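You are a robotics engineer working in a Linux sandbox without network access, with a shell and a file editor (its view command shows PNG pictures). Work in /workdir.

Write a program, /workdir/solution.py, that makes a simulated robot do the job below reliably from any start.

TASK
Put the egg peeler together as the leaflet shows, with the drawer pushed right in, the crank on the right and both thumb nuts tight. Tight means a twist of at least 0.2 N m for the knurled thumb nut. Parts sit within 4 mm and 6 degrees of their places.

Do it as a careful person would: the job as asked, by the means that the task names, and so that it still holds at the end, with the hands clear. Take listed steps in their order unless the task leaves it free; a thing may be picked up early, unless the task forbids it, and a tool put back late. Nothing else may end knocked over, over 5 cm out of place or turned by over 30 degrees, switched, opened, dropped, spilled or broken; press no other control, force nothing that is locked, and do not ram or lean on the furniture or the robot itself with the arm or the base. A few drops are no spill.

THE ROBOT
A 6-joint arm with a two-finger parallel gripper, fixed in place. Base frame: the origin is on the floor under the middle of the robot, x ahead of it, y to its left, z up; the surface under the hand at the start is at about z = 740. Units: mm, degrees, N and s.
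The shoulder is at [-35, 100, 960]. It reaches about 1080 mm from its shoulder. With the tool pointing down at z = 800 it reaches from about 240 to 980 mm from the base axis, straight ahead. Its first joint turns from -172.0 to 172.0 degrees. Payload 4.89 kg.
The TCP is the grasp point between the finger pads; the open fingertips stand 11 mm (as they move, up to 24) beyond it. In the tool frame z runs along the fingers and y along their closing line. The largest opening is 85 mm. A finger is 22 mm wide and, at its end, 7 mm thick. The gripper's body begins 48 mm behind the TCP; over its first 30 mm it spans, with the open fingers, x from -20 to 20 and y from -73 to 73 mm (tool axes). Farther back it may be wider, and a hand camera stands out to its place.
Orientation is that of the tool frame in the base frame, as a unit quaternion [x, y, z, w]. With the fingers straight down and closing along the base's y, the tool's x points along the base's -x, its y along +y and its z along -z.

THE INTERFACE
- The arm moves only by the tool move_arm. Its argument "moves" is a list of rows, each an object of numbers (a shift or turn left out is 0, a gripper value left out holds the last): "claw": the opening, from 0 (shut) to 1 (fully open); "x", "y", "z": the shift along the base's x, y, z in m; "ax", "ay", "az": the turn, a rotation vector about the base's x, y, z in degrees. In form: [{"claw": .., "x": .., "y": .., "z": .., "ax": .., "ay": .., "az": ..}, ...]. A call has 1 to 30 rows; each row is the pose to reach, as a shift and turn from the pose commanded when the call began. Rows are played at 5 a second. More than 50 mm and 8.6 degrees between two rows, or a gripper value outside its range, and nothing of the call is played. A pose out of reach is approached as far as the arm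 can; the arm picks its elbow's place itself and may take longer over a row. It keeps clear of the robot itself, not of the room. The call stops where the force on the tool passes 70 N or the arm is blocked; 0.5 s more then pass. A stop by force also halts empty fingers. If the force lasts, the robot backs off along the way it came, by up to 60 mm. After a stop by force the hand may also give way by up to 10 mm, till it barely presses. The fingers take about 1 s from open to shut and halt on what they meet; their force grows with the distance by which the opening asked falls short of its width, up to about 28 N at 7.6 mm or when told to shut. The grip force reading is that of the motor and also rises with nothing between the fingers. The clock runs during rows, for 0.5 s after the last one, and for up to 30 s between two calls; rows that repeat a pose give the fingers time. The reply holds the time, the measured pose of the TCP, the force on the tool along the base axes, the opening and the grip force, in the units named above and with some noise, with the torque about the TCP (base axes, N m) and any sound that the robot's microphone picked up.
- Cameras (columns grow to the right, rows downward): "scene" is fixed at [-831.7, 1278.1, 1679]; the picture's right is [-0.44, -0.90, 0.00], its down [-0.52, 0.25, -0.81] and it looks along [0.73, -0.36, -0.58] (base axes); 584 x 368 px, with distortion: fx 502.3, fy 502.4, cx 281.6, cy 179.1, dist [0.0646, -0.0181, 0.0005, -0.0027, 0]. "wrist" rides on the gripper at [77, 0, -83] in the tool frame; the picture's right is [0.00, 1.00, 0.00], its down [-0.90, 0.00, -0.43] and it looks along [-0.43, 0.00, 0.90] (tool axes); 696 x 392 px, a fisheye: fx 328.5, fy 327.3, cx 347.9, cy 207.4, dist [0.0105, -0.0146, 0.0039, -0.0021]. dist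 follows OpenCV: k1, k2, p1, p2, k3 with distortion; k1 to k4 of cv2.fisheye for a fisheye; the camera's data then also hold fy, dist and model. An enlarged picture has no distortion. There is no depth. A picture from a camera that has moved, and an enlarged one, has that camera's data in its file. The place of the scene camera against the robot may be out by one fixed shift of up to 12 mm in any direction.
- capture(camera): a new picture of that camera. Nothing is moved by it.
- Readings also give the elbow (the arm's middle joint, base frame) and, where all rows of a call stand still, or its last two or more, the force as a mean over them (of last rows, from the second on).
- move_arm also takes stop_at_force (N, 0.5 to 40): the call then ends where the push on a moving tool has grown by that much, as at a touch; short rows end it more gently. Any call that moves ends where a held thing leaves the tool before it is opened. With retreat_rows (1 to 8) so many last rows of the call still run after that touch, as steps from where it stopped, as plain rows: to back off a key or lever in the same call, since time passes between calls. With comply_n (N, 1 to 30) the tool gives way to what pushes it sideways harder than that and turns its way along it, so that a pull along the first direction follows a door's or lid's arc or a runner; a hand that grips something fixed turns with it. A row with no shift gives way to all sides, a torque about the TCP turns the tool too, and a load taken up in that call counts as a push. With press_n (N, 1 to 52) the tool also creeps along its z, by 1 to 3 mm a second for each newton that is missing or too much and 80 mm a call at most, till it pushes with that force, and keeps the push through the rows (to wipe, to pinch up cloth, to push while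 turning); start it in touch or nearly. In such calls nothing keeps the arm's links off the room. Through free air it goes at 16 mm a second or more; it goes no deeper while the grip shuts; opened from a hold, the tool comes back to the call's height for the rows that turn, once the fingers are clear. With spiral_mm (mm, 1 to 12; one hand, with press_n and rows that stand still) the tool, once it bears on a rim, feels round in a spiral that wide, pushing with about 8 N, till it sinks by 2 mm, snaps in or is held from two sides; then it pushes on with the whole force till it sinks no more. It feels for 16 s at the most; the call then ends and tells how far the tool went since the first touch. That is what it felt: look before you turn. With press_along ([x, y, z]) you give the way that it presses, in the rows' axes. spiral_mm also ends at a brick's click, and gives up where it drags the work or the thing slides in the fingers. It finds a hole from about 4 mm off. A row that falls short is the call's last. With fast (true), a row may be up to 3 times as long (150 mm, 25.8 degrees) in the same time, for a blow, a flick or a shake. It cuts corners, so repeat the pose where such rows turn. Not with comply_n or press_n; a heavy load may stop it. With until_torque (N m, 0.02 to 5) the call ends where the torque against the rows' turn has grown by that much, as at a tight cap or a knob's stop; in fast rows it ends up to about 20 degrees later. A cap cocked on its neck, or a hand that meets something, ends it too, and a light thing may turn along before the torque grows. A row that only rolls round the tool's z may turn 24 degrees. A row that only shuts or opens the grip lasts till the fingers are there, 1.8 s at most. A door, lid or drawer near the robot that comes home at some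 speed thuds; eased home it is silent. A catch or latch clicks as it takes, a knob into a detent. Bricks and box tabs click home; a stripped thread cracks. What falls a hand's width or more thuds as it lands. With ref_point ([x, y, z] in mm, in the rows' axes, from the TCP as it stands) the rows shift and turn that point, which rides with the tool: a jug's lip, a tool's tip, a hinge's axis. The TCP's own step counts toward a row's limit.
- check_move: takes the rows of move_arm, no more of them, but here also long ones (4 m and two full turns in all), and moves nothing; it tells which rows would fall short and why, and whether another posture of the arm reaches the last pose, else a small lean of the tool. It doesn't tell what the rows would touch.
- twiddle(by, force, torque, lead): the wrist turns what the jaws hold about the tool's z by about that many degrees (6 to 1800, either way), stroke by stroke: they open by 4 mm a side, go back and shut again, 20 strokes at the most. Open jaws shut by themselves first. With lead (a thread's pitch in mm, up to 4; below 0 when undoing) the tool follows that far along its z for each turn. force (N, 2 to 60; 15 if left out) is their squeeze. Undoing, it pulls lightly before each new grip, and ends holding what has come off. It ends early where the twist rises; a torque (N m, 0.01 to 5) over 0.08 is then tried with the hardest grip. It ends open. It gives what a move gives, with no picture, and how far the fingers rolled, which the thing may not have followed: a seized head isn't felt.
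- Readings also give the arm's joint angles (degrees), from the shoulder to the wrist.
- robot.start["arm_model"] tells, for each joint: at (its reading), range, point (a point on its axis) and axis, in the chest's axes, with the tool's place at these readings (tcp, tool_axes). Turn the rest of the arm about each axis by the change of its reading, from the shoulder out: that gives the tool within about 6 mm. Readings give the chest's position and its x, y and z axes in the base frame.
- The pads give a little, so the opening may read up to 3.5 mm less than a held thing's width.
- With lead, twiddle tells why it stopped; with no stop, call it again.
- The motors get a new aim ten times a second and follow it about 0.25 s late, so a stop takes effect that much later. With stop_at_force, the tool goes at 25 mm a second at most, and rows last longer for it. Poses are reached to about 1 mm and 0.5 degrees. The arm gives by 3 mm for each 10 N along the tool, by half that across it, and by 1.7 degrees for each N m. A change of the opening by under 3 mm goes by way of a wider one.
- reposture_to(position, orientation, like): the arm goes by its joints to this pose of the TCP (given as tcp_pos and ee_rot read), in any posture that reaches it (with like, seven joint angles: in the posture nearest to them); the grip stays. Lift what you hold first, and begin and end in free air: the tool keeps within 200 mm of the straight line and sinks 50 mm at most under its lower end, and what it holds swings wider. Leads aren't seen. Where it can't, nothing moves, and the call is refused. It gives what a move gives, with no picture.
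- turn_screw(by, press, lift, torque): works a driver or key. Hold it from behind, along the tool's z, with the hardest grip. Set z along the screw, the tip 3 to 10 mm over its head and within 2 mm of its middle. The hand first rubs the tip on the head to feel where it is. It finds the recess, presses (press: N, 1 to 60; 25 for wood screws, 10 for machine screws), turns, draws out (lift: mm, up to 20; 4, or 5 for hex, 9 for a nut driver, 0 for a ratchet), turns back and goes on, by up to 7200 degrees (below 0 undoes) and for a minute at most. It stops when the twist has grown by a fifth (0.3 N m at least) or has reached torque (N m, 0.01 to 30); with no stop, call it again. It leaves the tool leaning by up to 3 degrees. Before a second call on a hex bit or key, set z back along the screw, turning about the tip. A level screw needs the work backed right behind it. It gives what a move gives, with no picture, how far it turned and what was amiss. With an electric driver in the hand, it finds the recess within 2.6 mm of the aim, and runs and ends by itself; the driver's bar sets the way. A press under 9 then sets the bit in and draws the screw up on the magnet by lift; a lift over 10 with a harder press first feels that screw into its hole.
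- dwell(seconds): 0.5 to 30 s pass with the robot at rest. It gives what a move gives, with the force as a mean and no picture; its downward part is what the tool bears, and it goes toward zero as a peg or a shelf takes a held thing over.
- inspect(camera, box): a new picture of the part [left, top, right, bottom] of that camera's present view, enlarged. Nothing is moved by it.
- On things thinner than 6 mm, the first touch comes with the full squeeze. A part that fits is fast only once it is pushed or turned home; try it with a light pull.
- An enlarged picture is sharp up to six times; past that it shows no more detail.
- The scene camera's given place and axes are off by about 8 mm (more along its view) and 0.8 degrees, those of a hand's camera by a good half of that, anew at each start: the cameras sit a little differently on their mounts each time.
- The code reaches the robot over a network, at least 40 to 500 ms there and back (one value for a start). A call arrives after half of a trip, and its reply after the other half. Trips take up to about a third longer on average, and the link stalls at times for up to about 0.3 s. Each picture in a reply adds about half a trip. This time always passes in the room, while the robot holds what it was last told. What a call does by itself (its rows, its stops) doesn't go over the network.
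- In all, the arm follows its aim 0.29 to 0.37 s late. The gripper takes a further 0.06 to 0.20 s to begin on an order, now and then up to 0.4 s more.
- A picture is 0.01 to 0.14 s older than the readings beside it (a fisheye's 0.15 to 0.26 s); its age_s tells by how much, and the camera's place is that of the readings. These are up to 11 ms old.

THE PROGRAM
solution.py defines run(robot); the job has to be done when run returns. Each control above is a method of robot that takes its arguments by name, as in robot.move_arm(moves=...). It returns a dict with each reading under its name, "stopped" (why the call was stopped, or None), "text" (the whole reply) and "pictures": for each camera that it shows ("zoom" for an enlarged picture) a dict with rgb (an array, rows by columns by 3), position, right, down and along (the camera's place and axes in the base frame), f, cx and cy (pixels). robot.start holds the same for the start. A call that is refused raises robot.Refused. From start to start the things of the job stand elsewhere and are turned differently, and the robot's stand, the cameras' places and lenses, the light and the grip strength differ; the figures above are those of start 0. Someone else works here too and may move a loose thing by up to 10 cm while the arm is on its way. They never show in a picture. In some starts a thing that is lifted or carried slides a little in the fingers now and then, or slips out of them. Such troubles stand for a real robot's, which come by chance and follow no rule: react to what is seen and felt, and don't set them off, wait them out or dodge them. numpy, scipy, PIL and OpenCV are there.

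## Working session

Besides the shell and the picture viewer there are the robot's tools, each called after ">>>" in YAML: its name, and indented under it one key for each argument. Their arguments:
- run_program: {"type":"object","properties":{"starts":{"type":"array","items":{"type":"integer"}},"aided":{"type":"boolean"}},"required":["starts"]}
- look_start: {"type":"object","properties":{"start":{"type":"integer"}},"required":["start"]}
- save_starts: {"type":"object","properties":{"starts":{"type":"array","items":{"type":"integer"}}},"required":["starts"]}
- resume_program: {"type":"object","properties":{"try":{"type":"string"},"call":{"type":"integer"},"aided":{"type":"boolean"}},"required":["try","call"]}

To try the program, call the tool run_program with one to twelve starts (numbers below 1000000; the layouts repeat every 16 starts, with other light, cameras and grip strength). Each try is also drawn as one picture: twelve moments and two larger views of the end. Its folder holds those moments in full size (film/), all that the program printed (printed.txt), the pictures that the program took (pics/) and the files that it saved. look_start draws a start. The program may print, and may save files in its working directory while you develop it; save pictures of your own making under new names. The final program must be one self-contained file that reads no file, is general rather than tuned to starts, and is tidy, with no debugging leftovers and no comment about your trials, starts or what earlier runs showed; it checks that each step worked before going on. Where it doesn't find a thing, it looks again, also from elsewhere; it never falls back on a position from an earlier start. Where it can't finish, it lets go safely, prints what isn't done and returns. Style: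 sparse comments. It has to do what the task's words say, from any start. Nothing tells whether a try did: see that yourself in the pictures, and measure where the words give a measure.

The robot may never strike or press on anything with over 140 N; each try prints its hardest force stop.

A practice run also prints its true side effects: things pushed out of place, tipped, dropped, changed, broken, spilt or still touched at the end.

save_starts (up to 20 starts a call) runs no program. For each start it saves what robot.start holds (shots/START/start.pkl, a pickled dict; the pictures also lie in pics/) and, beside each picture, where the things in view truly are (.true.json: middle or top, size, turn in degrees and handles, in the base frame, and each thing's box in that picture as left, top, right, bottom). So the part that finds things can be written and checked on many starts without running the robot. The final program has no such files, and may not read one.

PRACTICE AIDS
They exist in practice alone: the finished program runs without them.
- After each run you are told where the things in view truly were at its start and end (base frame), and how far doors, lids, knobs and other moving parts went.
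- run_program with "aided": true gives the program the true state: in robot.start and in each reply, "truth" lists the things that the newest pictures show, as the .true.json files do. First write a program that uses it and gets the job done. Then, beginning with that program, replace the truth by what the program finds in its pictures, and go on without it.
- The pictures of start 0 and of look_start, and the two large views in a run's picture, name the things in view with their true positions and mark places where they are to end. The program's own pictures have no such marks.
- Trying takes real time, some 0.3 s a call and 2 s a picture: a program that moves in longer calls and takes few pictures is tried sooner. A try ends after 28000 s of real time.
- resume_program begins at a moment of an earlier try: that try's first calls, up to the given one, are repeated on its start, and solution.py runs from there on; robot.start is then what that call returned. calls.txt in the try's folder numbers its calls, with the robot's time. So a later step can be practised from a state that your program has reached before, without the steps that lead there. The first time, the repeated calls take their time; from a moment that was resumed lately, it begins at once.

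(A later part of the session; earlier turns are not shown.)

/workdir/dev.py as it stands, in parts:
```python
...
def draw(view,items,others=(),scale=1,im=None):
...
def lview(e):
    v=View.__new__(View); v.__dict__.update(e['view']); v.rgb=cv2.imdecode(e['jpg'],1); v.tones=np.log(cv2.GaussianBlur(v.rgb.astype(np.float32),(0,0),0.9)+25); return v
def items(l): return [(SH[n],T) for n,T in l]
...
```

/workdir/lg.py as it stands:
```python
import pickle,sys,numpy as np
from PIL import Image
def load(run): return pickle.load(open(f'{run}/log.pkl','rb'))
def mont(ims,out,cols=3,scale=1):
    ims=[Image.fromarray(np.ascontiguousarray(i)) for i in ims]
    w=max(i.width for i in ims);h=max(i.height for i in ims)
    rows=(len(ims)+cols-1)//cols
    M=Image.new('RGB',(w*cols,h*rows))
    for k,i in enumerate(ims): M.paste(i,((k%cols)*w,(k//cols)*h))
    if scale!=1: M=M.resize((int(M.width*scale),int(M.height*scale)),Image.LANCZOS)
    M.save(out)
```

>>> run_program:
  starts: [80,81,82,83,84,85,86,87,88,89,90,91]

```text
start 80: the program ran to its end; ended at 1117 s after 381 calls; force stops 0; side effects: none; picture: runs/017_start80/film.png
truly, at the start (base frame, mm): egg peeler frame middle [332.0, 825.0, 817.0], turned -172.0 degrees; shell drawer middle [149.0, 631.0, 757.0], turned -71.0 degrees; rubber roller middle [-31.0, 820.0, 761.0], turned 47.0 degrees; rubber roller middle [16.0, 776.0, 761.0], turned 47.0 degrees; feed spiral with crank middle [-72.0, 925.0, 752.0], turned 44.0 degrees; bearing bar middle [273.0, 522.0, 748.0], turned -50.0 degrees; bearing bar middle [307.0, 456.0, 748.0], turned 107.0 degrees; copper spray pipe middle [432.0, 404.0, 790.0], turned 57.0 degrees; water funnel middle [578.0, 619.0, 773.0], turned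 8.0 degrees; splash guard middle [510.0, 355.0, 783.0], turned 57.0 degrees; knurled thumb nut middle [368.0, 620.0, 747.0], turned 16.0 degrees; knurled thumb nut middle [369.0, 522.0, 747.0], turned -46.0 degrees; roller rest middle [-7.0, 798.0, 749.0], turned -43.0 degrees
truly, at the end (base frame, mm): egg peeler frame middle [258.0, 781.0, 817.0], turned -52.0 degrees; shell drawer middle [249.0, 775.0, 765.0], turned -52.0 degrees; rubber roller middle [271.0, 792.0, 825.0], turned 128.0 degrees; rubber roller middle [244.0, 771.0, 825.0], turned 128.0 degrees; feed spiral with crank middle [301.0, 782.0, 833.0], turned -52.0 degrees; bearing bar middle [188.0, 869.0, 873.0], turned -51.0 degrees; bearing bar middle [327.0, 693.0, 873.0], turned 129.0 degrees; copper spray pipe middle [259.0, 782.0, 910.0], turned 128.0 degrees; water funnel middle [578.0, 619.0, 773.0], turned 8.0 degrees; splash guard middle [226.0, 756.0, 873.0], turned 128.0 degrees; knurled thumb nut middle [285.0, 659.0, 888.0], turned -18.0 degrees; knurled thumb nut middle [145.0, 834.0, 888.0], turned -81.0 degrees
spray pipe: the spray pipe does not sit in its place
spray pipe: no spray pipe is to be seen
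Not done: spray pipe, funnel

start 81: the program ran to its end; ended at 991 s after 303 calls; force stops 0; side effects: none; picture: runs/017_start81/film.png
truly, at the start (base frame, mm): egg peeler frame middle [427.0, 731.0, 817.0], turned 104.0 degrees; shell drawer middle [288.0, 546.0, 757.0], turned -33.0 degrees; rubber roller middle [124.0, 780.0, 761.0], turned 44.0 degrees; rubber roller middle [168.0, 734.0, 761.0], turned 44.0 degrees; feed spiral with crank middle [19.0, 872.0, 752.0], turned 45.0 degrees; bearing bar middle [364.0, 417.0, 748.0], turned -46.0 degrees; bearing bar middle [443.0, 423.0, 748.0], turned -47.0 degrees; copper spray pipe middle [521.0, 370.0, 790.0], turned 62.0 degrees; water funnel middle [659.0, 685.0, 773.0], turned 140.0 degrees; splash guard middle [602.0, 326.0, 783.0], turned 62.0 degrees; knurled thumb nut middle [431.0, 486.0, 747.0], turned -26.0 degrees; knurled thumb nut middle [512.0, 508.0, 747.0], turned -164.0 degrees; roller rest middle [146.0, 757.0, 749.0], turned -46.0 degrees
truly, at the end (base frame, mm): egg peeler frame middle [394.0, 749.0, 817.0], turned 21.0 degrees; shell drawer middle [397.0, 738.0, 765.0], turned 21.0 degrees; rubber roller middle [388.0, 765.0, 825.0], turned 21.0 degrees; rubber roller middle [400.0, 734.0, 825.0], turned 21.0 degrees; feed spiral with crank middle [404.0, 790.0, 833.0], turned 21.0 degrees; bearing bar middle [289.0, 708.0, 873.0], turned 21.0 degrees; bearing bar middle [498.0, 789.0, 873.0], turned 21.0 degrees; copper spray pipe middle [393.0, 749.0, 909.0], turned -159.0 degrees; water funnel middle [394.0, 749.0, 971.0], turned 146.0 degrees; splash guard middle [408.0, 711.0, 873.0], turned 21.0 degrees; knurled thumb nut middle [309.0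, 657.0, 888.0], turned 16.0 degrees; knurled thumb nut middle [518.0, 738.0, 888.0], turned -158.0 degrees
The egg peeler is put together.

start 82: the program ran to its end; ended at 1045 s after 296 calls; force stops 0; side effects: none; picture: runs/017_start82/film.png
truly, at the start (base frame, mm): egg peeler frame middle [338.0, 764.0, 817.0], turned -104.0 degrees; shell drawer middle [109.0, 663.0, 757.0], turned 136.0 degrees; rubber roller middle [46.0, 937.0, 761.0], turned 50.0 degrees; rubber roller middle [94.0, 895.0, 761.0], turned 50.0 degrees; feed spiral with crank middle [-129.0, 946.0, 752.0], turned 64.0 degrees; bearing bar middle [266.0, 463.0, 748.0], turned -162.0 degrees; bearing bar middle [631.0, 365.0, 748.0], turned -78.0 degrees; copper spray pipe middle [424.0, 452.0, 790.0], turned 45.0 degrees; water funnel middle [453.0, 589.0, 778.0], turned -21.0 degrees; splash guard middle [489.0, 387.0, 783.0], turned 45.0 degrees; knurled thumb nut middle [283.0, 544.0, 747.0], turned 68.0 degrees; knurled thumb nut middle [366.0, 577.0, 747.0], turned -70.0 degrees; funnel block middle [453.0, 589.0, 750.0], turned -21.0 degrees; drying stand middle [456.0, 421.0, 752.0], turned -45.0 degrees
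truly, at the end (base frame, mm): egg peeler frame middle [288.0, 765.0, 817.0], turned -59.0 degrees; shell drawer middle [279.0, 759.0, 765.0], turned -59.0 degrees; rubber roller middle [303.0, 774.0, 825.0], turned 121.0 degrees; rubber roller middle [274.0, 756.0, 825.0], turned 121.0 degrees; feed spiral with crank middle [334.0, 765.0, 833.0], turned -59.0 degrees; bearing bar middle [346.0, 670.0, 873.0], turned 121.0 degrees; bearing bar middle [230.0, 862.0, 873.0], turned -59.0 degrees; copper spray pipe middle [288.0, 766.0, 910.0], turned 121.0 degrees; water funnel middle [288.0, 765.0, 971.0], turned -5.0 degrees; splash guard middle [254.0, 745.0, 873.0], turned 121.0 degrees; knurled thumb nut middle [299.0, 641.0, 888.0], turned 10.0 degrees; knurled thumb nut middle [183.0, 833.0, 888.0], turned -112.0 degrees
The egg peeler is put together.

start 83: the program ran to its end; ended at 1082 s after 351 calls; force stops 0; side effects: none; picture: runs/017_start83/film.png
truly, at the start (base frame, mm): egg peeler frame middle [406.0, 815.0, 817.0], turned -44.0 degrees; shell drawer middle [231.0, 594.0, 757.0], turned -39.0 degrees; rubber roller middle [68.0, 828.0, 761.0], turned 72.0 degrees; rubber roller middle [313.0, 699.0, 755.0], turned 132.0 degrees; feed spiral with crank middle [-28.0, 930.0, 752.0], turned 38.0 degrees; bearing bar middle [348.0, 468.0, 748.0], turned 129.0 degrees; bearing bar middle [394.0, 388.0, 748.0], turned -31.0 degrees; copper spray pipe middle [583.0, 471.0, 790.0], turned 47.0 degrees; water funnel middle [592.0, 809.0, 773.0], turned 142.0 degrees; splash guard middle [651.0, 409.0, 783.0], turned 47.0 degrees; knurled thumb nut middle [509.0, 672.0, 747.0], turned 21.0 degrees; knurled thumb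 nut middle [426.0, 533.0, 747.0], turned -36.0 degrees; drying stand middle [616.0, 441.0, 752.0], turned -43.0 degrees; funnel block middle [516.0, 587.0, 750.0], turned -45.0 degrees
truly, at the end (base frame, mm): egg peeler frame middle [326.0, 760.0, 817.0], turned -29.0 degrees; shell drawer middle [320.0, 750.0, 765.0], turned -29.0 degrees; rubber roller middle [318.0, 745.0, 825.0], turned -29.0 degrees; rubber roller middle [334.0, 774.0, 825.0], turned 151.0 degrees; feed spiral with crank middle [365.0, 778.0, 833.0], turned -29.0 degrees; bearing bar middle [228.0, 814.0, 873.0], turned 151.0 degrees; bearing bar middle [424.0, 706.0, 873.0], turned -29.0 degrees; copper spray pipe middle [326.0, 761.0, 909.0], turned 151.0 degrees; water funnel middle [326.0, 760.0, 971.0], turned 159.0 degrees; splash guard middle [307.0, 725.0, 873.0], turned -29.0 degrees; knurled thumb nut middle [398.0, 657.0, 888.0], turned -26.0 degrees; knurled thumb nut middle [202.0, 766.0, 888.0], turned -50.0 degrees
back roller: the fingers met something above the rubber roller
The egg peeler is put together.

start 84: the program ran to its end; ended at 1210 s after 333 calls; force stops 0; side effects: none; picture: runs/017_start84/film.png
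truly, at the start (base frame, mm): egg peeler frame middle [748.0, 383.0, 817.0], turned 48.0 degrees; shell drawer middle [527.0, 450.0, 757.0], turned -90.0 degrees; rubber roller middle [575.0, 742.0, 761.0], turned -9.0 degrees; rubber roller middle [565.0, 678.0, 761.0], turned -9.0 degrees; feed spiral with crank middle [579.0, 857.0, 752.0], turned 0.0 degrees; bearing bar middle [426.0, 409.0, 748.0], turned -4.0 degrees; bearing bar middle [499.0, 169.0, 748.0], turned -76.0 degrees; copper spray pipe middle [704.0, 85.0, 790.0], turned 7.0 degrees; water funnel middle [777.0, 191.0, 778.0], turned -103.0 degrees; splash guard middle [715.0, -6.0, 783.0], turned 7.0 degrees; knurled thumb nut middle [605.0, 214.0, 747.0], turned -18.0 degrees; knurled thumb nut middle [657.0, 174.0, 747.0], turned 84.0 degrees; drying stand middle [710.0, 40.0, 752.0], turned -83.0 degrees; funnel block middle [777.0, 191.0, 750.0], turned -103.0 degrees
truly, at the end (base frame, mm): egg peeler frame middle [748.0, 406.0, 817.0], turned -49.0 degrees; shell drawer middle [740.0, 400.0, 765.0], turned -49.0 degrees; rubber roller middle [761.0, 417.0, 825.0], turned -49.0 degrees; rubber roller middle [735.0, 395.0, 825.0], turned -49.0 degrees; feed spiral with crank middle [790.0, 410.0, 833.0], turned -49.0 degrees; bearing bar middle [822.0, 321.0, 873.0], turned -49.0 degrees; bearing bar middle [674.0, 490.0, 873.0], turned -49.0 degrees; copper spray pipe middle [748.0, 406.0, 910.0], turned 131.0 degrees; water funnel middle [748.0, 406.0, 971.0], turned -107.0 degrees; splash guard middle [718.0, 381.0, 873.0], turned -49.0 degrees; knurled thumb nut middle [780.0, 286.0, 888.0], turned -17.0 degrees; knurled thumb nut middle [633.0, 455.0, 888.0], turned 98.0 degrees
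drawer: the fingers met something above the shell drawer
The egg peeler is put together.

start 85: the program ran to its end; ended at 1137 s after 345 calls; force stops 0; side effects: none; picture: runs/017_start85/film.png
truly, at the start (base frame, mm): egg peeler frame middle [309.0, 757.0, 817.0], turned -42.0 degrees; shell drawer middle [182.0, 612.0, 757.0], turned -44.0 degrees; rubber roller middle [123.0, 899.0, 761.0], turned 49.0 degrees; rubber roller middle [172.0, 858.0, 761.0], turned 49.0 degrees; feed spiral with crank middle [-56.0, 944.0, 752.0], turned 54.0 degrees; bearing bar middle [328.0, 454.0, 748.0], turned -44.0 degrees; bearing bar middle [279.0, 472.0, 748.0], turned -34.0 degrees; copper spray pipe middle [514.0, 467.0, 790.0], turned 37.0 degrees; water funnel middle [483.0, 671.0, 778.0], turned -58.0 degrees; splash guard middle [569.0, 394.0, 783.0], turned 37.0 degrees; knurled thumb nut middle [399.0, 572.0, 747.0], turned 104.0 degrees; knurled thumb nut middle [393.0, 462.0, 747.0], turned -46.0 degrees
truly, at the end (base frame, mm): egg peeler frame middle [326.0, 774.0, 817.0], turned -19.0 degrees; shell drawer middle [323.0, 763.0, 765.0], turned -19.0 degrees; rubber roller middle [320.0, 758.0, 825.0], turned -19.0 degrees; rubber roller middle [332.0, 789.0, 825.0], turned -19.0 degrees; feed spiral with crank middle [360.0, 798.0, 833.0], turned -19.0 degrees; bearing bar middle [220.0, 811.0, 873.0], turned -19.0 degrees; bearing bar middle [432.0, 736.0, 873.0], turned -19.0 degrees; copper spray pipe middle [494.0, 501.0, 759.0], turned 39.0 degrees; water funnel middle [483.0, 671.0, 778.0], turned -58.0 degrees; splash guard middle [313.0, 736.0, 873.0], turned -19.0 degrees; knurled thumb nut middle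 [202.0, 759.0, 888.0], turned 112.0 degrees; knurled thumb nut middle [413.0, 685.0, 888.0], turned 3.0 degrees
spray pipe: it slipped out of the fingers
spray pipe: no spray pipe is to be seen
Not done: spray pipe, funnel

start 86: the program ran to its end; ended at 572 s after 241 calls; force stops 0; side effects: none; picture: runs/017_start86/film.png
truly, at the start (base frame, mm): egg peeler frame middle [332.0, 728.0, 817.0], turned -89.0 degrees; shell drawer middle [48.0, 613.0, 757.0], turned 138.0 degrees; rubber roller middle [-54.0, 811.0, 761.0], turned 42.0 degrees; rubber roller middle [-11.0, 763.0, 761.0], turned 42.0 degrees; feed spiral with crank middle [-115.0, 912.0, 752.0], turned 33.0 degrees; bearing bar middle [237.0, 523.0, 748.0], turned -59.0 degrees; bearing bar middle [265.0, 419.0, 748.0], turned -36.0 degrees; copper spray pipe middle [449.0, 410.0, 790.0], turned 49.0 degrees; water funnel middle [440.0, 517.0, 778.0], turned -24.0 degrees; splash guard middle [518.0, 350.0, 783.0], turned 49.0 degrees; knurled thumb nut middle [320.0, 498.0, 747.0], turned -38.0 degrees; knurled thumb nut middle [386.0, 434.0, 747.0], turned -64.0 degrees
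truly, at the end (base frame, mm): egg peeler frame middle [332.0, 729.0, 817.0], turned -89.0 degrees; shell drawer middle [131.0, 607.0, 757.0], turned 138.0 degrees; rubber roller middle [-54.0, 811.0, 761.0], turned 42.0 degrees; rubber roller middle [-11.0, 763.0, 761.0], turned 42.0 degrees; bearing bar middle [237.0, 523.0, 748.0], turned -59.0 degrees; bearing bar middle [265.0, 419.0, 748.0], turned -36.0 degrees; copper spray pipe middle [449.0, 410.0, 790.0], turned 49.0 degrees; water funnel middle [440.0, 517.0, 778.0], turned -24.0 degrees; splash guard middle [518.0, 350.0, 783.0], turned 49.0 degrees; knurled thumb nut middle [320.0, 498.0, 747.0], turned -38.0 degrees; knurled thumb nut middle [386.0, 434.0, 747.0], turned -64.0 degrees; roller rest middle [-32.0, 787.0, 749.0], turned -48.0 degrees; funnel block middle [440.0, 517.0, 750.0], turned -24.0 degrees; leaflet middle [142.0, 1079.0, 873.0], turned -34.0 degrees
drawer: the shell drawer does not go in
drawer: the fingers missed the shell drawer
drawer: the shell drawer does not go in
drawer: the shell drawer does not go in
Not done: drawer, front roller, back roller, feed spiral, left bar, right bar, left nut, right nut, splash guard, spray pipe, funnel

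start 87: the program ran to its end; ended at 1174 s after 408 calls; force stops 0; side effects: none; picture: runs/017_start87/film.png
truly, at the start (base frame, mm): egg peeler frame middle [301.0, 719.0, 817.0], turned -47.0 degrees; shell drawer middle [144.0, 581.0, 757.0], turned 24.0 degrees; rubber roller middle [7.0, 787.0, 761.0], turned 56.0 degrees; rubber roller middle [59.0, 751.0, 761.0], turned 56.0 degrees; feed spiral with crank middle [-98.0, 948.0, 752.0], turned 46.0 degrees; bearing bar middle [220.0, 440.0, 748.0], turned -64.0 degrees; bearing bar middle [296.0, 402.0, 748.0], turned -21.0 degrees; copper spray pipe middle [414.0, 371.0, 790.0], turned 52.0 degrees; water funnel middle [431.0, 580.0, 778.0], turned -37.0 degrees; splash guard middle [487.0, 314.0, 783.0], turned 52.0 degrees; knurled thumb nut middle [373.0, 515.0, 747.0], turned -108.0 degrees; knurled thumb nut middle [481.0, 650.0, 747.0], turned -12.0 degrees; funnel block middle [431.0, 580.0, 750.0], turned -37.0 degrees
truly, at the end (base frame, mm): egg peeler frame middle [299.0, 723.0, 817.0], turned -33.0 degrees; shell drawer middle [294.0, 713.0, 765.0], turned -33.0 degrees; rubber roller middle [307.0, 737.0, 825.0], turned 147.0 degrees; rubber roller middle [289.0, 709.0, 825.0], turned 147.0 degrees; feed spiral with crank middle [342.0, 744.0, 833.0], turned -33.0 degrees; bearing bar middle [393.0, 663.0, 873.0], turned -33.0 degrees; bearing bar middle [206.0, 784.0, 873.0], turned -33.0 degrees; copper spray pipe middle [301.0, 723.0, 918.0], turned 147.0 degrees; water funnel middle [431.0, 580.0, 778.0], turned -37.0 degrees; splash guard middle [277.0, 690.0, 873.0], turned 147.0 degrees; knurled thumb nut middle [175.0, 738.0, 888.0], turned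 -123.0 degrees; knurled thumb nut middle [363.0, 616.0, 888.0], turned 4.0 degrees
spray pipe: the spray pipe does not sit in its place
spray pipe: no spray pipe is to be seen
Not done: spray pipe, funnel

start 88: the program ran to its end; ended at 1094 s after 357 calls; force stops 0; side effects: none; picture: runs/017_start88/film.png
truly, at the start (base frame, mm): egg peeler frame middle [733.0, 422.0, 817.0], turned 9.0 degrees; shell drawer middle [452.0, 462.0, 757.0], turned -90.0 degrees; rubber roller middle [613.0, 703.0, 761.0], turned -19.0 degrees; rubber roller middle [592.0, 643.0, 761.0], turned -19.0 degrees; feed spiral with crank middle [566.0, 850.0, 752.0], turned 8.0 degrees; bearing bar middle [457.0, 299.0, 748.0], turned 127.0 degrees; copper spray pipe middle [581.0, 135.0, 790.0], turned -1.0 degrees; water funnel middle [594.0, 266.0, 773.0], turned 7.0 degrees; splash guard middle [580.0, 43.0, 783.0], turned -1.0 degrees; knurled thumb nut middle [744.0, 277.0, 747.0], turned 57.0 degrees; knurled thumb nut middle [867.0, 246.0, 747.0], turned -117.0 degrees
truly, at the end (base frame, mm): egg peeler frame middle [718.0, 445.0, 817.0], turned -81.0 degrees; shell drawer middle [707.0, 442.0, 765.0], turned -81.0 degrees; rubber roller middle [734.0, 449.0, 825.0], turned 99.0 degrees; rubber roller middle [701.0, 443.0, 825.0], turned 99.0 degrees; feed spiral with crank middle [755.0, 427.0, 833.0], turned -81.0 degrees; bearing bar middle [699.0, 555.0, 873.0], turned 99.0 degrees; bearing bar middle [735.0, 335.0, 873.0], turned -81.0 degrees; copper spray pipe middle [717.0, 445.0, 909.0], turned -81.0 degrees; water funnel middle [718.0, 446.0, 971.0], turned 16.0 degrees; splash guard middle [678.0, 439.0, 873.0], turned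 99.0 degrees; knurled thumb nut middle [681.0, 326.0, 888.0], turned -21.0 degrees; knurled thumb nut middle [645.0, 547.0, 888.0], turned -152.0 degrees
left bar: the fingers missed the bearing bar
The egg peeler is put together.

start 89: the program ran to its end; ended at 1078 s after 357 calls; force stops 0; side effects: none; picture: runs/017_start89/film.png
truly, at the start (base frame, mm): egg peeler frame middle [315.0, 767.0, 817.0], turned -58.0 degrees; shell drawer middle [178.0, 632.0, 757.0], turned -51.0 degrees; rubber roller middle [64.0, 884.0, 761.0], turned 51.0 degrees; rubber roller middle [114.0, 844.0, 761.0], turned 51.0 degrees; feed spiral with crank middle [-57.0, 949.0, 752.0], turned 62.0 degrees; bearing bar middle [340.0, 447.0, 748.0], turned -40.0 degrees; bearing bar middle [411.0, 416.0, 748.0], turned -52.0 degrees; copper spray pipe middle [559.0, 477.0, 790.0], turned 42.0 degrees; water funnel middle [452.0, 639.0, 773.0], turned -26.0 degrees; splash guard middle [621.0, 409.0, 783.0], turned 42.0 degrees; knurled thumb nut middle [353.0, 544.0, 747.0], turned -125.0 degrees; knurled thumb nut middle [416.0, 532.0, 747.0], turned -80.0 degrees; drying stand middle [589.0, 444.0, 752.0], turned -48.0 degrees; funnel block middle [516.0, 587.0, 750.0], turned -45.0 degrees
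truly, at the end (base frame, mm): egg peeler frame middle [307.0, 776.0, 817.0], turned -29.0 degrees; shell drawer middle [301.0, 767.0, 765.0], turned -29.0 degrees; rubber roller middle [300.0, 762.0, 825.0], turned 151.0 degrees; rubber roller middle [316.0, 789.0, 825.0], turned 151.0 degrees; feed spiral with crank middle [349.0, 802.0, 833.0], turned -29.0 degrees; bearing bar middle [406.0, 723.0, 873.0], turned -28.0 degrees; bearing bar middle [208.0, 830.0, 873.0], turned -28.0 degrees; copper spray pipe middle [556.0, 480.0, 790.0], turned 42.0 degrees; water funnel middle [452.0, 639.0, 773.0], turned -26.0 degrees; splash guard middle [575.0, 457.0, 756.0], turned 48.0 degrees; knurled thumb nut middle [379.0, 674.0, 888.0], turned -140.0 degrees; knurled thumb nut middle [183.0, 781.0, 888.0], turned -37.0 degrees; leaflet middle [292.0, 1094.0, 873.0], turned -49.0 degrees; roller rest middle [89.0, 864.0, 749.0], turned -39.0 degrees
left nut: it slipped out of the fingers
splash guard: it slipped out of the fingers
splash guard: no splash guard is to be seen
Not done: splash guard, spray pipe, funnel

start 90: the program ran to its end; ended at 1204 s after 404 calls; force stops 0; side effects: none; picture: runs/017_start90/film.png
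truly, at the start (base frame, mm): egg peeler frame middle [450.0, 803.0, 817.0], turned -134.0 degrees; shell drawer middle [287.0, 645.0, 757.0], turned -47.0 degrees; rubber roller middle [73.0, 793.0, 761.0], turned 70.0 degrees; rubber roller middle [133.0, 770.0, 761.0], turned 70.0 degrees; feed spiral with crank middle [15.0, 941.0, 752.0], turned 57.0 degrees; bearing bar middle [245.0, 519.0, 748.0], turned 35.0 degrees; bearing bar middle [733.0, 385.0, 748.0], turned -63.0 degrees; copper spray pipe middle [603.0, 501.0, 790.0], turned 46.0 degrees; water funnel middle [563.0, 700.0, 773.0], turned 52.0 degrees; splash guard middle [669.0, 437.0, 783.0], turned 46.0 degrees; knurled thumb nut middle [490.0, 605.0, 747.0], turned 179.0 degrees; knurled thumb nut middle [458.0, 642.0, 747.0], turned 59.0 degrees
truly, at the end (base frame, mm): egg peeler frame middle [472.0, 734.0, 817.0], turned -66.0 degrees; shell drawer middle [462.0, 729.0, 765.0], turned -66.0 degrees; rubber roller middle [487.0, 740.0, 825.0], turned 114.0 degrees; rubber roller middle [456.0, 727.0, 825.0], turned 114.0 degrees; feed spiral with crank middle [514.0, 724.0, 833.0], turned -66.0 degrees; bearing bar middle [427.0, 836.0, 873.0], turned -66.0 degrees; bearing bar middle [517.0, 631.0, 873.0], turned -66.0 degrees; copper spray pipe middle [473.0, 734.0, 910.0], turned 114.0 degrees; water funnel middle [472.0, 734.0, 971.0], turned 31.0 degrees; splash guard middle [436.0, 718.0, 873.0], turned 114.0 degrees; knurled thumb nut middle [377.0, 815.0, 888.0], turned 102.0 degrees; knurled thumb nut middle [466.0, 609.0, 888.0], turned 55.0 degrees
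left bar: it slipped out of the fingers
The egg peeler is put together.

start 91: the program ran to its end; ended at 1029 s after 321 calls; force stops 0; side effects: none; picture: runs/017_start91/film.png
truly, at the start (base frame, mm): egg peeler frame middle [424.0, 782.0, 817.0], turned 4.0 degrees; shell drawer middle [270.0, 556.0, 757.0], turned 134.0 degrees; rubber roller middle [60.0, 788.0, 761.0], turned 42.0 degrees; rubber roller middle [103.0, 740.0, 761.0], turned 42.0 degrees; feed spiral with crank middle [59.0, 945.0, 752.0], turned 42.0 degrees; bearing bar middle [349.0, 426.0, 748.0], turned -47.0 degrees; bearing bar middle [389.0, 377.0, 748.0], turned -44.0 degrees; copper spray pipe middle [563.0, 464.0, 790.0], turned 49.0 degrees; water funnel middle [667.0, 301.0, 773.0], turned -65.0 degrees; splash guard middle [633.0, 404.0, 783.0], turned 49.0 degrees; knurled thumb nut middle [483.0, 521.0, 747.0], turned -101.0 degrees; knurled thumb nut middle [506.0, 627.0, 747.0], turned -12.0 degrees
truly, at the end (base frame, mm): egg peeler frame middle [401.0, 749.0, 817.0], turned -42.0 degrees; shell drawer middle [394.0, 741.0, 765.0], turned -42.0 degrees; rubber roller middle [412.0, 762.0, 825.0], turned 138.0 degrees; rubber roller middle [390.0, 736.0, 825.0], turned 138.0 degrees; feed spiral with crank middle [448.0, 764.0, 833.0], turned -42.0 degrees; bearing bar middle [318.0, 823.0, 873.0], turned -42.0 degrees; bearing bar middle [485.0, 674.0, 873.0], turned -42.0 degrees; copper spray pipe middle [402.0, 749.0, 910.0], turned 138.0 degrees; water funnel middle [402.0, 748.0, 971.0], turned -16.0 degrees; splash guard middle [375.0, 718.0, 873.0], turned 138.0 degrees; knurled thumb nut middle [281.0, 783.0, 888.0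], turned -118.0 degrees; knurled thumb nut middle [448.0, 633.0, 888.0], turned -135.0 degrees
The egg peeler is put together.
```

```bash
cd /workdir; for s in 80 87; do echo == $s; grep -A28 "STEP spray pipe" runs/017_start$s/log.txt | cut -c1-210 | head -30; done; echo == 86; head -24 runs/017_start86/log.txt | cut -c1-210
```

```text
== 80
 292  926.0 STEP spray pipe
 292  926.0 take spray pipe 0.09 [-32.74   0.01   0.02] [38.5 -0.   0. ]
 294  930.6 spot spray pipe <0.80 n327> [ 0.24  0.54  0.    0.    0.   -0.01] #47
 296  935.8 descend None [ 0.17 -0.23 -0.08 -0.2   0.07 -0.12] [ 0.2 -0.2 -0.6]
 297  937.5 grip 20.40 19.20 39.40 [ 0.14 -0.09  0.18]
 298  940.1 lifted 20.40 [-0.07 -0.12 -0.78] [-0.03  0.   -0.01]
 300  944.2 held spray pipe <0.90 n310> [-0.24  0.17 -0.31  0.17  0.11  0.14] #48
 300  944.2 frame <0.69 n574> [-0.35 -0.32 -0.   -0.    0.   -0.07] #49
 304  955.4 sunk False [-0.01 -0.37 19.91] [-0.11 -0.03 -0.1 ] [-0.07 -0.12 -0.14] [ 0.02 -0.01  0.04]
 305  958.4 sunk False [-0.11  0.03 12.91] [-0.11 -0.03 -0.1 ] [-0.31  0.08  0.14] [-0.02 -0.03  0.03]
 306  961.1 sunk False [0.19 0.23 5.91] [-0.11 -0.03 -0.1 ] [-0.09 -0.14 -0.17] [-0.04 -0.02  0.05]
 307  963.0 sunk False [0.28 0.29 0.21] [ 0.   -0.06 -0.1 ] [-0.15 -0.39  4.06] [0.06 0.01 0.01]
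 313  972.1 confirm spray pipe <0.47 n527> [ 0.05  0.43 -1.67  0.18 -0.16 -0.33] 2.25 #50
 313  972.1   second #51
 313  972.1 TROUBLE the spray pipe does not sit in its place
 340 1016.2 follow <0.72 n1265> [-0.31 -0.26  0.    0.    0.   -0.02]
 340 1016.2 loose [('water funnel', [577.4, 617.6, 739.0, -0.0])]
 360 1051.7 loose [('water funnel', [577.3, 618.1, 739.0, -0.0])]
 380 1093.9 loose [('water funnel', [577.3, 618.1, 739.0, -0.0])]
 380 1093.9 STEP spray pipe
 380 1093.9 TROUBLE no spray pipe is to be seen
== 87
 265  865.5 STEP spray pipe
 265  865.5 take spray pipe 0.07 [-38.16   0.     0.01] [57.24 -0.    0.  ]
 267  870.6 spot spray pipe <0.79 n331> [ 0.02 -0.17 -0.   -0.    0.    0.3 ] #47
 269  875.6 descend None [-0.55  0.44 -0.19 -0.03 -0.11  0.2 ] [-0.6  0.  -0.8]
 270  877.5 grip 20.00 19.20 38.90 [0.17 0.06 0.27]
 271  880.1 lifted 20.00 [-0.17 -0.07 -0.68] [-0.01 -0.01  0.  ]
 273  884.7 held spray pipe <0.93 n295> [ 0.16 -0.07  0.2  -0.07  0.19  0.31] #48
 273  884.7 frame <0.84 n578> [-0.08 -0.35 -0.    0.   -0.   -0.1 ] #49
 277  896.9 sunk False [ 0.5  -0.15 20.6 ] [-0.04  0.06  0.1 ] [ 0.88 -0.95 -0.35] [0.02 0.06 0.01]
 278  899.6 sunk False [ 0.67 -0.23 14.5 ] [ 0.01 -0.1  -0.06] [-0.22 -0.57  1.05] [0.07 0.07 0.06]
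 279  901.2 sunk True [-0.3   0.35 13.  ] [-0.04  0.06 -0.06] [-2.2 -1.   1.1] [0.03 0.09 0.05]
 280  903.8 circled 1.30 False [-0.8  -0.25 13.  ]
 281  905.5 sunk False [-0.76  0.06 12.4 ] [ 0.11 -0.15  0.1 ] [-1.26  0.21  3.99] [0.17 0.06 0.02]
 282  909.0 circled 2.00 False [-0.6  -0.25 12.9 ]
 283  910.7 sunk False [-0.83 -0.03 12.1 ] [ 0.01 -0.1   0.1 ] [-1.43 -0.22  3.79] [ 0.16  0.06 -0.03]
 284  914.3 circled 2.70 True [-1.36 -0.8  13.3 ]
 285  916.0 sunk True [-2.02 -1.79 12.8 ] [0.12 0.11 0.2 ] [ 0.3 -0.4 -0.1] [0.03 0.09 0.05]
 286  918.8 circled 1.60 False [-0.65 -1.56 13.7 ]
 287  920.3 sunk False [-1.25 -1.37 13.  ] [ 0.16 -0.05  0.2 ] [-0.72 -0.18  1.7 ] [0.07 0.03 0.05]
 288  921.6 sunk True [-1.25 -1.06 12.7 ] [ 0.16 -0.05  0.1 ] [-0.2 -0.6  1.5] [0.08 0.05 0.06]
 289  925.0 circled 2.30 True [-0.89 -0.01 12.8 ]
 290  927.0 sunk False [-0.96 -0.14 12.1 ] [ 0.11 -0.15  0.25] [ 0.91 -0.22  2.85] [ 0.26  0.01 -0.06]
 291  931.4 circled 3.00 False [-0.9  -0.05 12.3 ]
 292  933.2 sunk False [-0.9  -0.03 11.9 ] [-0.09 -0.04  0.25] [-1.64  0.15  4.54] [ 0.22  0.13 -0.  ]
 295  937.7 held spray pipe <0.92 n296> [-0.05 -0.01 -0.16  0.62 -0.05  0.45] #50
 295  937.7 frame <0.83 n576> [-0.06 -0.34 -0.    0.   -0.   -0.09] #51
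 303  954.5 sunk False [ 0.43 -0.17 20.16] [-0.02  0.11  0.  ] [-0.36 -0.36  0.24] [-0.01 -0.07 -0.  ]
 304  957.0 sunk True [-0.57 -0.37 14.26] [-0.02  0.11  0.  ] [ 1.15 -1.32  2.84] [ 0.   -0.04  0.02]
 305  959.5 circled 1.30 False [ 0.24 -0.5  13.16]
--
== 86
  31   53.6 calibrate <0.79 n7994>
  31   53.6 loose [('water funnel', [440.5, 516.6, 743.8, -0.0]), ('shell drawer', [39.9, 605.3, 738.8, 136.9]), ('rubber roller', [-10.8, 762.5, 760.1, 42.0]), ('rubber roller', [-53.2, 811.0, 760.1, 41.5]), (
  31   53.6 STEP drawer
  31   53.6 plan 0.19 [] []
  31   53.6 take shell drawer 0.22 [-43.06  -0.04  -0.01] [91.08  0.    0.01]
  34   91.2 spot shell drawer <0.90 n294> [-0.96 -0.16  0.   -0.    0.    0.7 ] #0
  36   96.1 descend None [ 0.37  0.37 -0.06  0.05 -0.19  0.2 ] [0.3 0.3 0.8]
  37   98.3 grip 25.10 24.50 32.90 [-0.05 -0.25  0.35]
  38  100.8 lifted 25.10 [ 0.14  0.   -0.96] [ 0.05 -0.07 -0.03]
  40  106.6 held shell drawer <0.59 n109> [ 0.82 -0.13 -0.46 -0.14  0.16 -0.19] SLID <0.68 n109> [ 1.07 -0.11  0.24  0.22  2.61  0.  ] #1
  40  106.6 frame <0.46 n13> [-0.16 -0.62 -0.   -0.   -0.    0.05] #2
  43  113.3 drawer in -64 True [  -0.35 -125.57   10.71   -0.08    0.08   -0.11] [-0.8  0.5 -0.6]
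  46  117.0 held shell drawer <0.66 n109> [-0.01 -0.04  0.14  0.13 -0.08  0.  ] #3
  46  117.0 frame <0.53 n13> [-0.   -0.75 -0.   -0.   -0.    0.06] #4
  49  123.7 drawer in -64 True [  -0.08 -125.19   12.14    0.06    0.16   -0.11] [-0.8  0.2 -1.6]
  52  127.4 held shell drawer <0.68 n109> [-0.26 -0.04  0.18  0.06  0.03  0.01] #5
  52  127.4 frame <0.57 n14> [-0.   -0.56 -0.   -0.   -0.    0.04] #6
  55  134.1 drawer in -64 True [   0.07 -125.43    9.93   -0.05    0.13   -0.28] [-0.6  0.  -1.5]
  56  135.2 TROUBLE the shell drawer does not go in
  58  140.6 held shell drawer <0.62 n101> [-0.09  0.02  0.06 -0.09 -0.52  0.05] #7
  62  151.6 sunk False [-0.15  0.   13.78] [ 0.02  0.11 -0.14] [ 0.09  0.   -0.56] [ 0.02  0.02 -0.03]
  63  154.6 sunk False [-0.45 -0.1   6.88] [ 0.02  0.11 -0.14] [ 0.29  0.   -0.96] [0.01 0.04 0.02]
  64  156.8 sunk True [-0.84  0.16  3.01] [ 0.52 -0.55 -0.15] [ 0.3 -1.  -0.1] [ 0.01  0.01 -0.01]
  65  159.4 circled 1.30 False [ 0.08 -0.22  2.83]
```

```bash
cd /workdir; for s in 85 89 90; do echo == $s; grep -B5 "left the tool" runs/017_start$s/log.txt | cut -c1-230 ; done; grep -h SLID runs/017*/log.txt | cut -c1-200
```

```text
== 85
 270  945.2 take spray pipe 0.10 [-52.85  -0.02  -0.02] [70.68 -0.    0.  ]
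 272  951.0 spot spray pipe <0.76 n331> [ 0.22  0.11 -0.   -0.    0.    0.39] #45
 274  957.0 descend None [ 0.96 -1.32  0.43  0.09 -0.07 -0.15] [-0.8 -0.1  0. ]
 275  959.2 grip 19.70 19.20 37.90 [ 0.12 -0.04  0.18]
 276  962.1 lifted 19.70 [-0.22 -0.39 -0.8 ] [-0.04 -0.02 -0.01]
 277  964.5 STOPPED stopped in row 8: the held thing left the tool; the commanded pose is now the measured one
== 89
 187  423.0 spot thumb nut <0.97 n92> [-0.07  0.86  0.    0.   -0.   -0.  ] #32
 189  427.8 descend None [ 0.87  2.09 -2.37 -0.   -0.   -0.03] [ 0.1 -1.  -1.1]
 190  429.7 grip 24.70 24.60 35.80 [0.03 0.04 0.27]
 191  432.3 lifted 24.70 [-0.09 -0.03 -0.58] [0.05 0.   0.  ]
 192  434.8 SOUND thud
 192  434.8 STOPPED stopped in row 10: the held thing left the tool; the commanded pose is now the measured one
--
 282  900.9 take splash guard 0.11 [42.26 -0.   -0.04] [151.4   0.    0. ]
 284  904.7 spot splash guard <0.92 n140> [-0.36  0.73 -0.    0.    0.    0.22] #43
 286  909.8 descend None [ 0.05  0.71  1.62  0.05 -0.22  0.18] [ 0.  -0.5  0.3]
 287  911.8 grip 3.80 3.60 31.90 [ 0.35 -0.37  0.  ]
 288  914.3 lifted 3.80 [-0.15  0.03 -0.5 ] [-0.01  0.    0.02]
 289  917.2 STOPPED stopped in row 12: the held thing left the tool; the commanded pose is now the measured one
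== 90
 205  493.8 STEP left bar
 205  493.8 take bearing bar 0.92 [27.07  7.98  0.01] [23.59  8.    0.  ]
 207  498.4 spot bearing bar <0.94 n182> [-0.55  0.9   0.    0.   -0.    0.26] #26
 209  503.1 descend None [ 1.66 -0.39 -0.42 -0.02  0.3  -0.16] [ 0.6  0.  -0.1]
 210  504.8 grip 17.90 18 41.10 [-0.03  0.07  0.13]
 211  507.8 STOPPED stopped in row 9: the held thing left the tool; the commanded pose is now the measured one
 217  485.2 held thumb nut <0.89 n62> [-0.49  0.01 -0.11  0.   -0.4  -0.  ] SLID <0.99 n62> [ 0.16  0.04 -1.39  0.    2.54 -0.  ] #33
 170  437.6 held bearing bar <0.80 n145> [ 0.85 -0.02  0.47 -0.01  0.42  0.01] SLID <0.97 n145> [ 0.06  0.01  2.46  0.   -0.09 -0.  ] #26
  40  106.6 held shell drawer <0.59 n109> [ 0.82 -0.13 -0.46 -0.14  0.16 -0.19] SLID <0.68 n109> [ 1.07 -0.11  0.24  0.22  2.61  0.  ] #1
 137  337.1 held shell drawer <0.59 n107> [ 0.71 -0.1  -0.27 -0.   -0.09 -0.12] SLID <0.71 n105> [ 0.95 -0.11  0.41  0.22  1.98  0.06] #10
 208  501.8 held shell drawer <0.60 n108> [ 0.19 -0.05 -0.08 -0.18 -0.04 -0.08] SLID <0.70 n109> [ 0.13 -0.07  0.96  0.28  1.98  0.03] #18
 214  512.1 held shell drawer <0.61 n110> [ 0.91  0.01  1.17 -0.3  -1.65 -0.03] SLID <0.68 n116> [ 0.23 -0.09  3.47  0.08  0.65  0.01] #20
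 226  535.5 held shell drawer <0.61 n109> [ 0.18  0.1   0.97  0.14 -0.59  0.31] SLID <0.72 n111> [ 1.2   0.05  1.05  0.18 -2.77  0.04] #24
 224  528.9 held thumb nut <0.84 n62> [-0.01  0.02 -0.01 -0.   -0.22  0.  ] SLID <0.96 n63> [-1.53  0.04  1.42  0.    1.34 -0.  ] #32
 274  775.9 held thumb nut <0.85 n58> [ 0.1   0.02  0.   -0.   -0.25  0.  ] SLID <0.97 n59> [-0.44  0.04  0.27  0.    2.22 -0.  ] #39
 172  393.7 held bearing bar <0.64 n158> [ 0.87  0.02  0.27  0.01 -0.43 -0.02] SLID <0.96 n157> [ 0.62 -0.09  2.48 -0.05  0.04 -0.  ] #28
 124  318.9 held shell drawer <0.46 n148> [-1.26  0.2   0.29  0.23 -0.5  -0.02] SLID <0.71 n156> [-0.02 -0.15  6.87 -0.12  1.68 -0.02] #7
  51  138.5 held shell drawer <0.61 n133> [ 0.33 -0.1  -0.38 -0.12 -0.17 -0.06] SLID <0.71 n131> [ 0.15 -0.1   0.65 -0.16  1.24 -0.13] #1
 279  929.3 held spray pipe <0.39 n291> [-0.03  0.04  0.28 -0.12 -0.29 -0.51] SLID <0.66 n290> [-0.49  0.05  3.7   0.02 -1.34  0.04] #48
```

```bash
cd /workdir; grep -A45 "STEP spray pipe" runs/017_start87/log.txt | cut -c1-210 | sed -n 31,46p; python -c "
from dev import *
ims=[]
for run,ks in (('017_start80',[50,51]),('017_start87',[52,53]),('017_start86',[1,2])):
    L=load('runs/'+run)
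    ims+=[draw(lview(L[k]),items(L[k]['draw']),items(L[k]['others'])) for k in ks]
mont(ims,'v/a.png',2)
"
```

```text
 307  964.3 circled 2.00 False [ 0.   -1.17 12.56]
 308  965.8 sunk True [ 0.27 -1.19 11.96] [-0.07  0.26  0.  ] [ 0.5 -0.9  1.5] [-0.05 -0.02  0.01]
 309  969.7 circled 2.70 False [ 0.57 -1.79 10.86]
 310  971.1 sunk True [ 0.32 -1.65 11.06] [-0.33  0.27  0.16] [ 1.2 -1.6  2.3] [-0.03  0.1  -0.09]
 311  973.9 circled 1.60 False [ 0.57 -1.59 11.96]
 312  975.4 sunk True [ 0.7  -1.29 11.46] [-0.17  0.32  0.16] [-0.29 -0.16  4.19] [-0.12  0.03 -0.06]
 313  979.0 circled 2.30 False [ 0.57 -0.92 11.36]
 314  980.5 sunk True [ 0.4  -1.04 11.06] [-0.06  0.52  0.  ] [ 0.2 -0.7  1.4] [-0.22 -0.01 -0.02]
 315  984.9 circled 3.00 False [ 1.27 -0.42 12.36]
 316  986.3 sunk True [ 0.67 -0.15 12.06] [ 0.04  0.47 -0.1 ] [ 1.75 -1.01  5.94] [-0.15 -0.09  0.03]
 319  990.8 held spray pipe <0.69 n296> [ 0.03 -0.07 -0.11 -0.17 -0.83  0.45] #52
 319  990.8 frame <0.83 n576> [-0.03 -0.29 -0.    0.   -0.   -0.07] #53
 324 1001.4 sunk False [ 0.88 -0.12 19.57] [0.09 0.4  0.07] [0.05 0.47 0.99] [ 0.02 -0.01 -0.01]
 325 1004.3 sunk False [ 0.78 -0.52 12.67] [0.09 0.4  0.07] [-0.32  0.72  1.  ] [ 0.04  0.02 -0.06]
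 326 1005.5 sunk True [ 0.55 -0.63 12.07] [0.19 0.35 0.07] [0.2 0.7 2.2] [ 0.01 -0.03 -0.05]
 327 1008.0 circled 1.30 False [ 0.51 -1.12 11.58]
```

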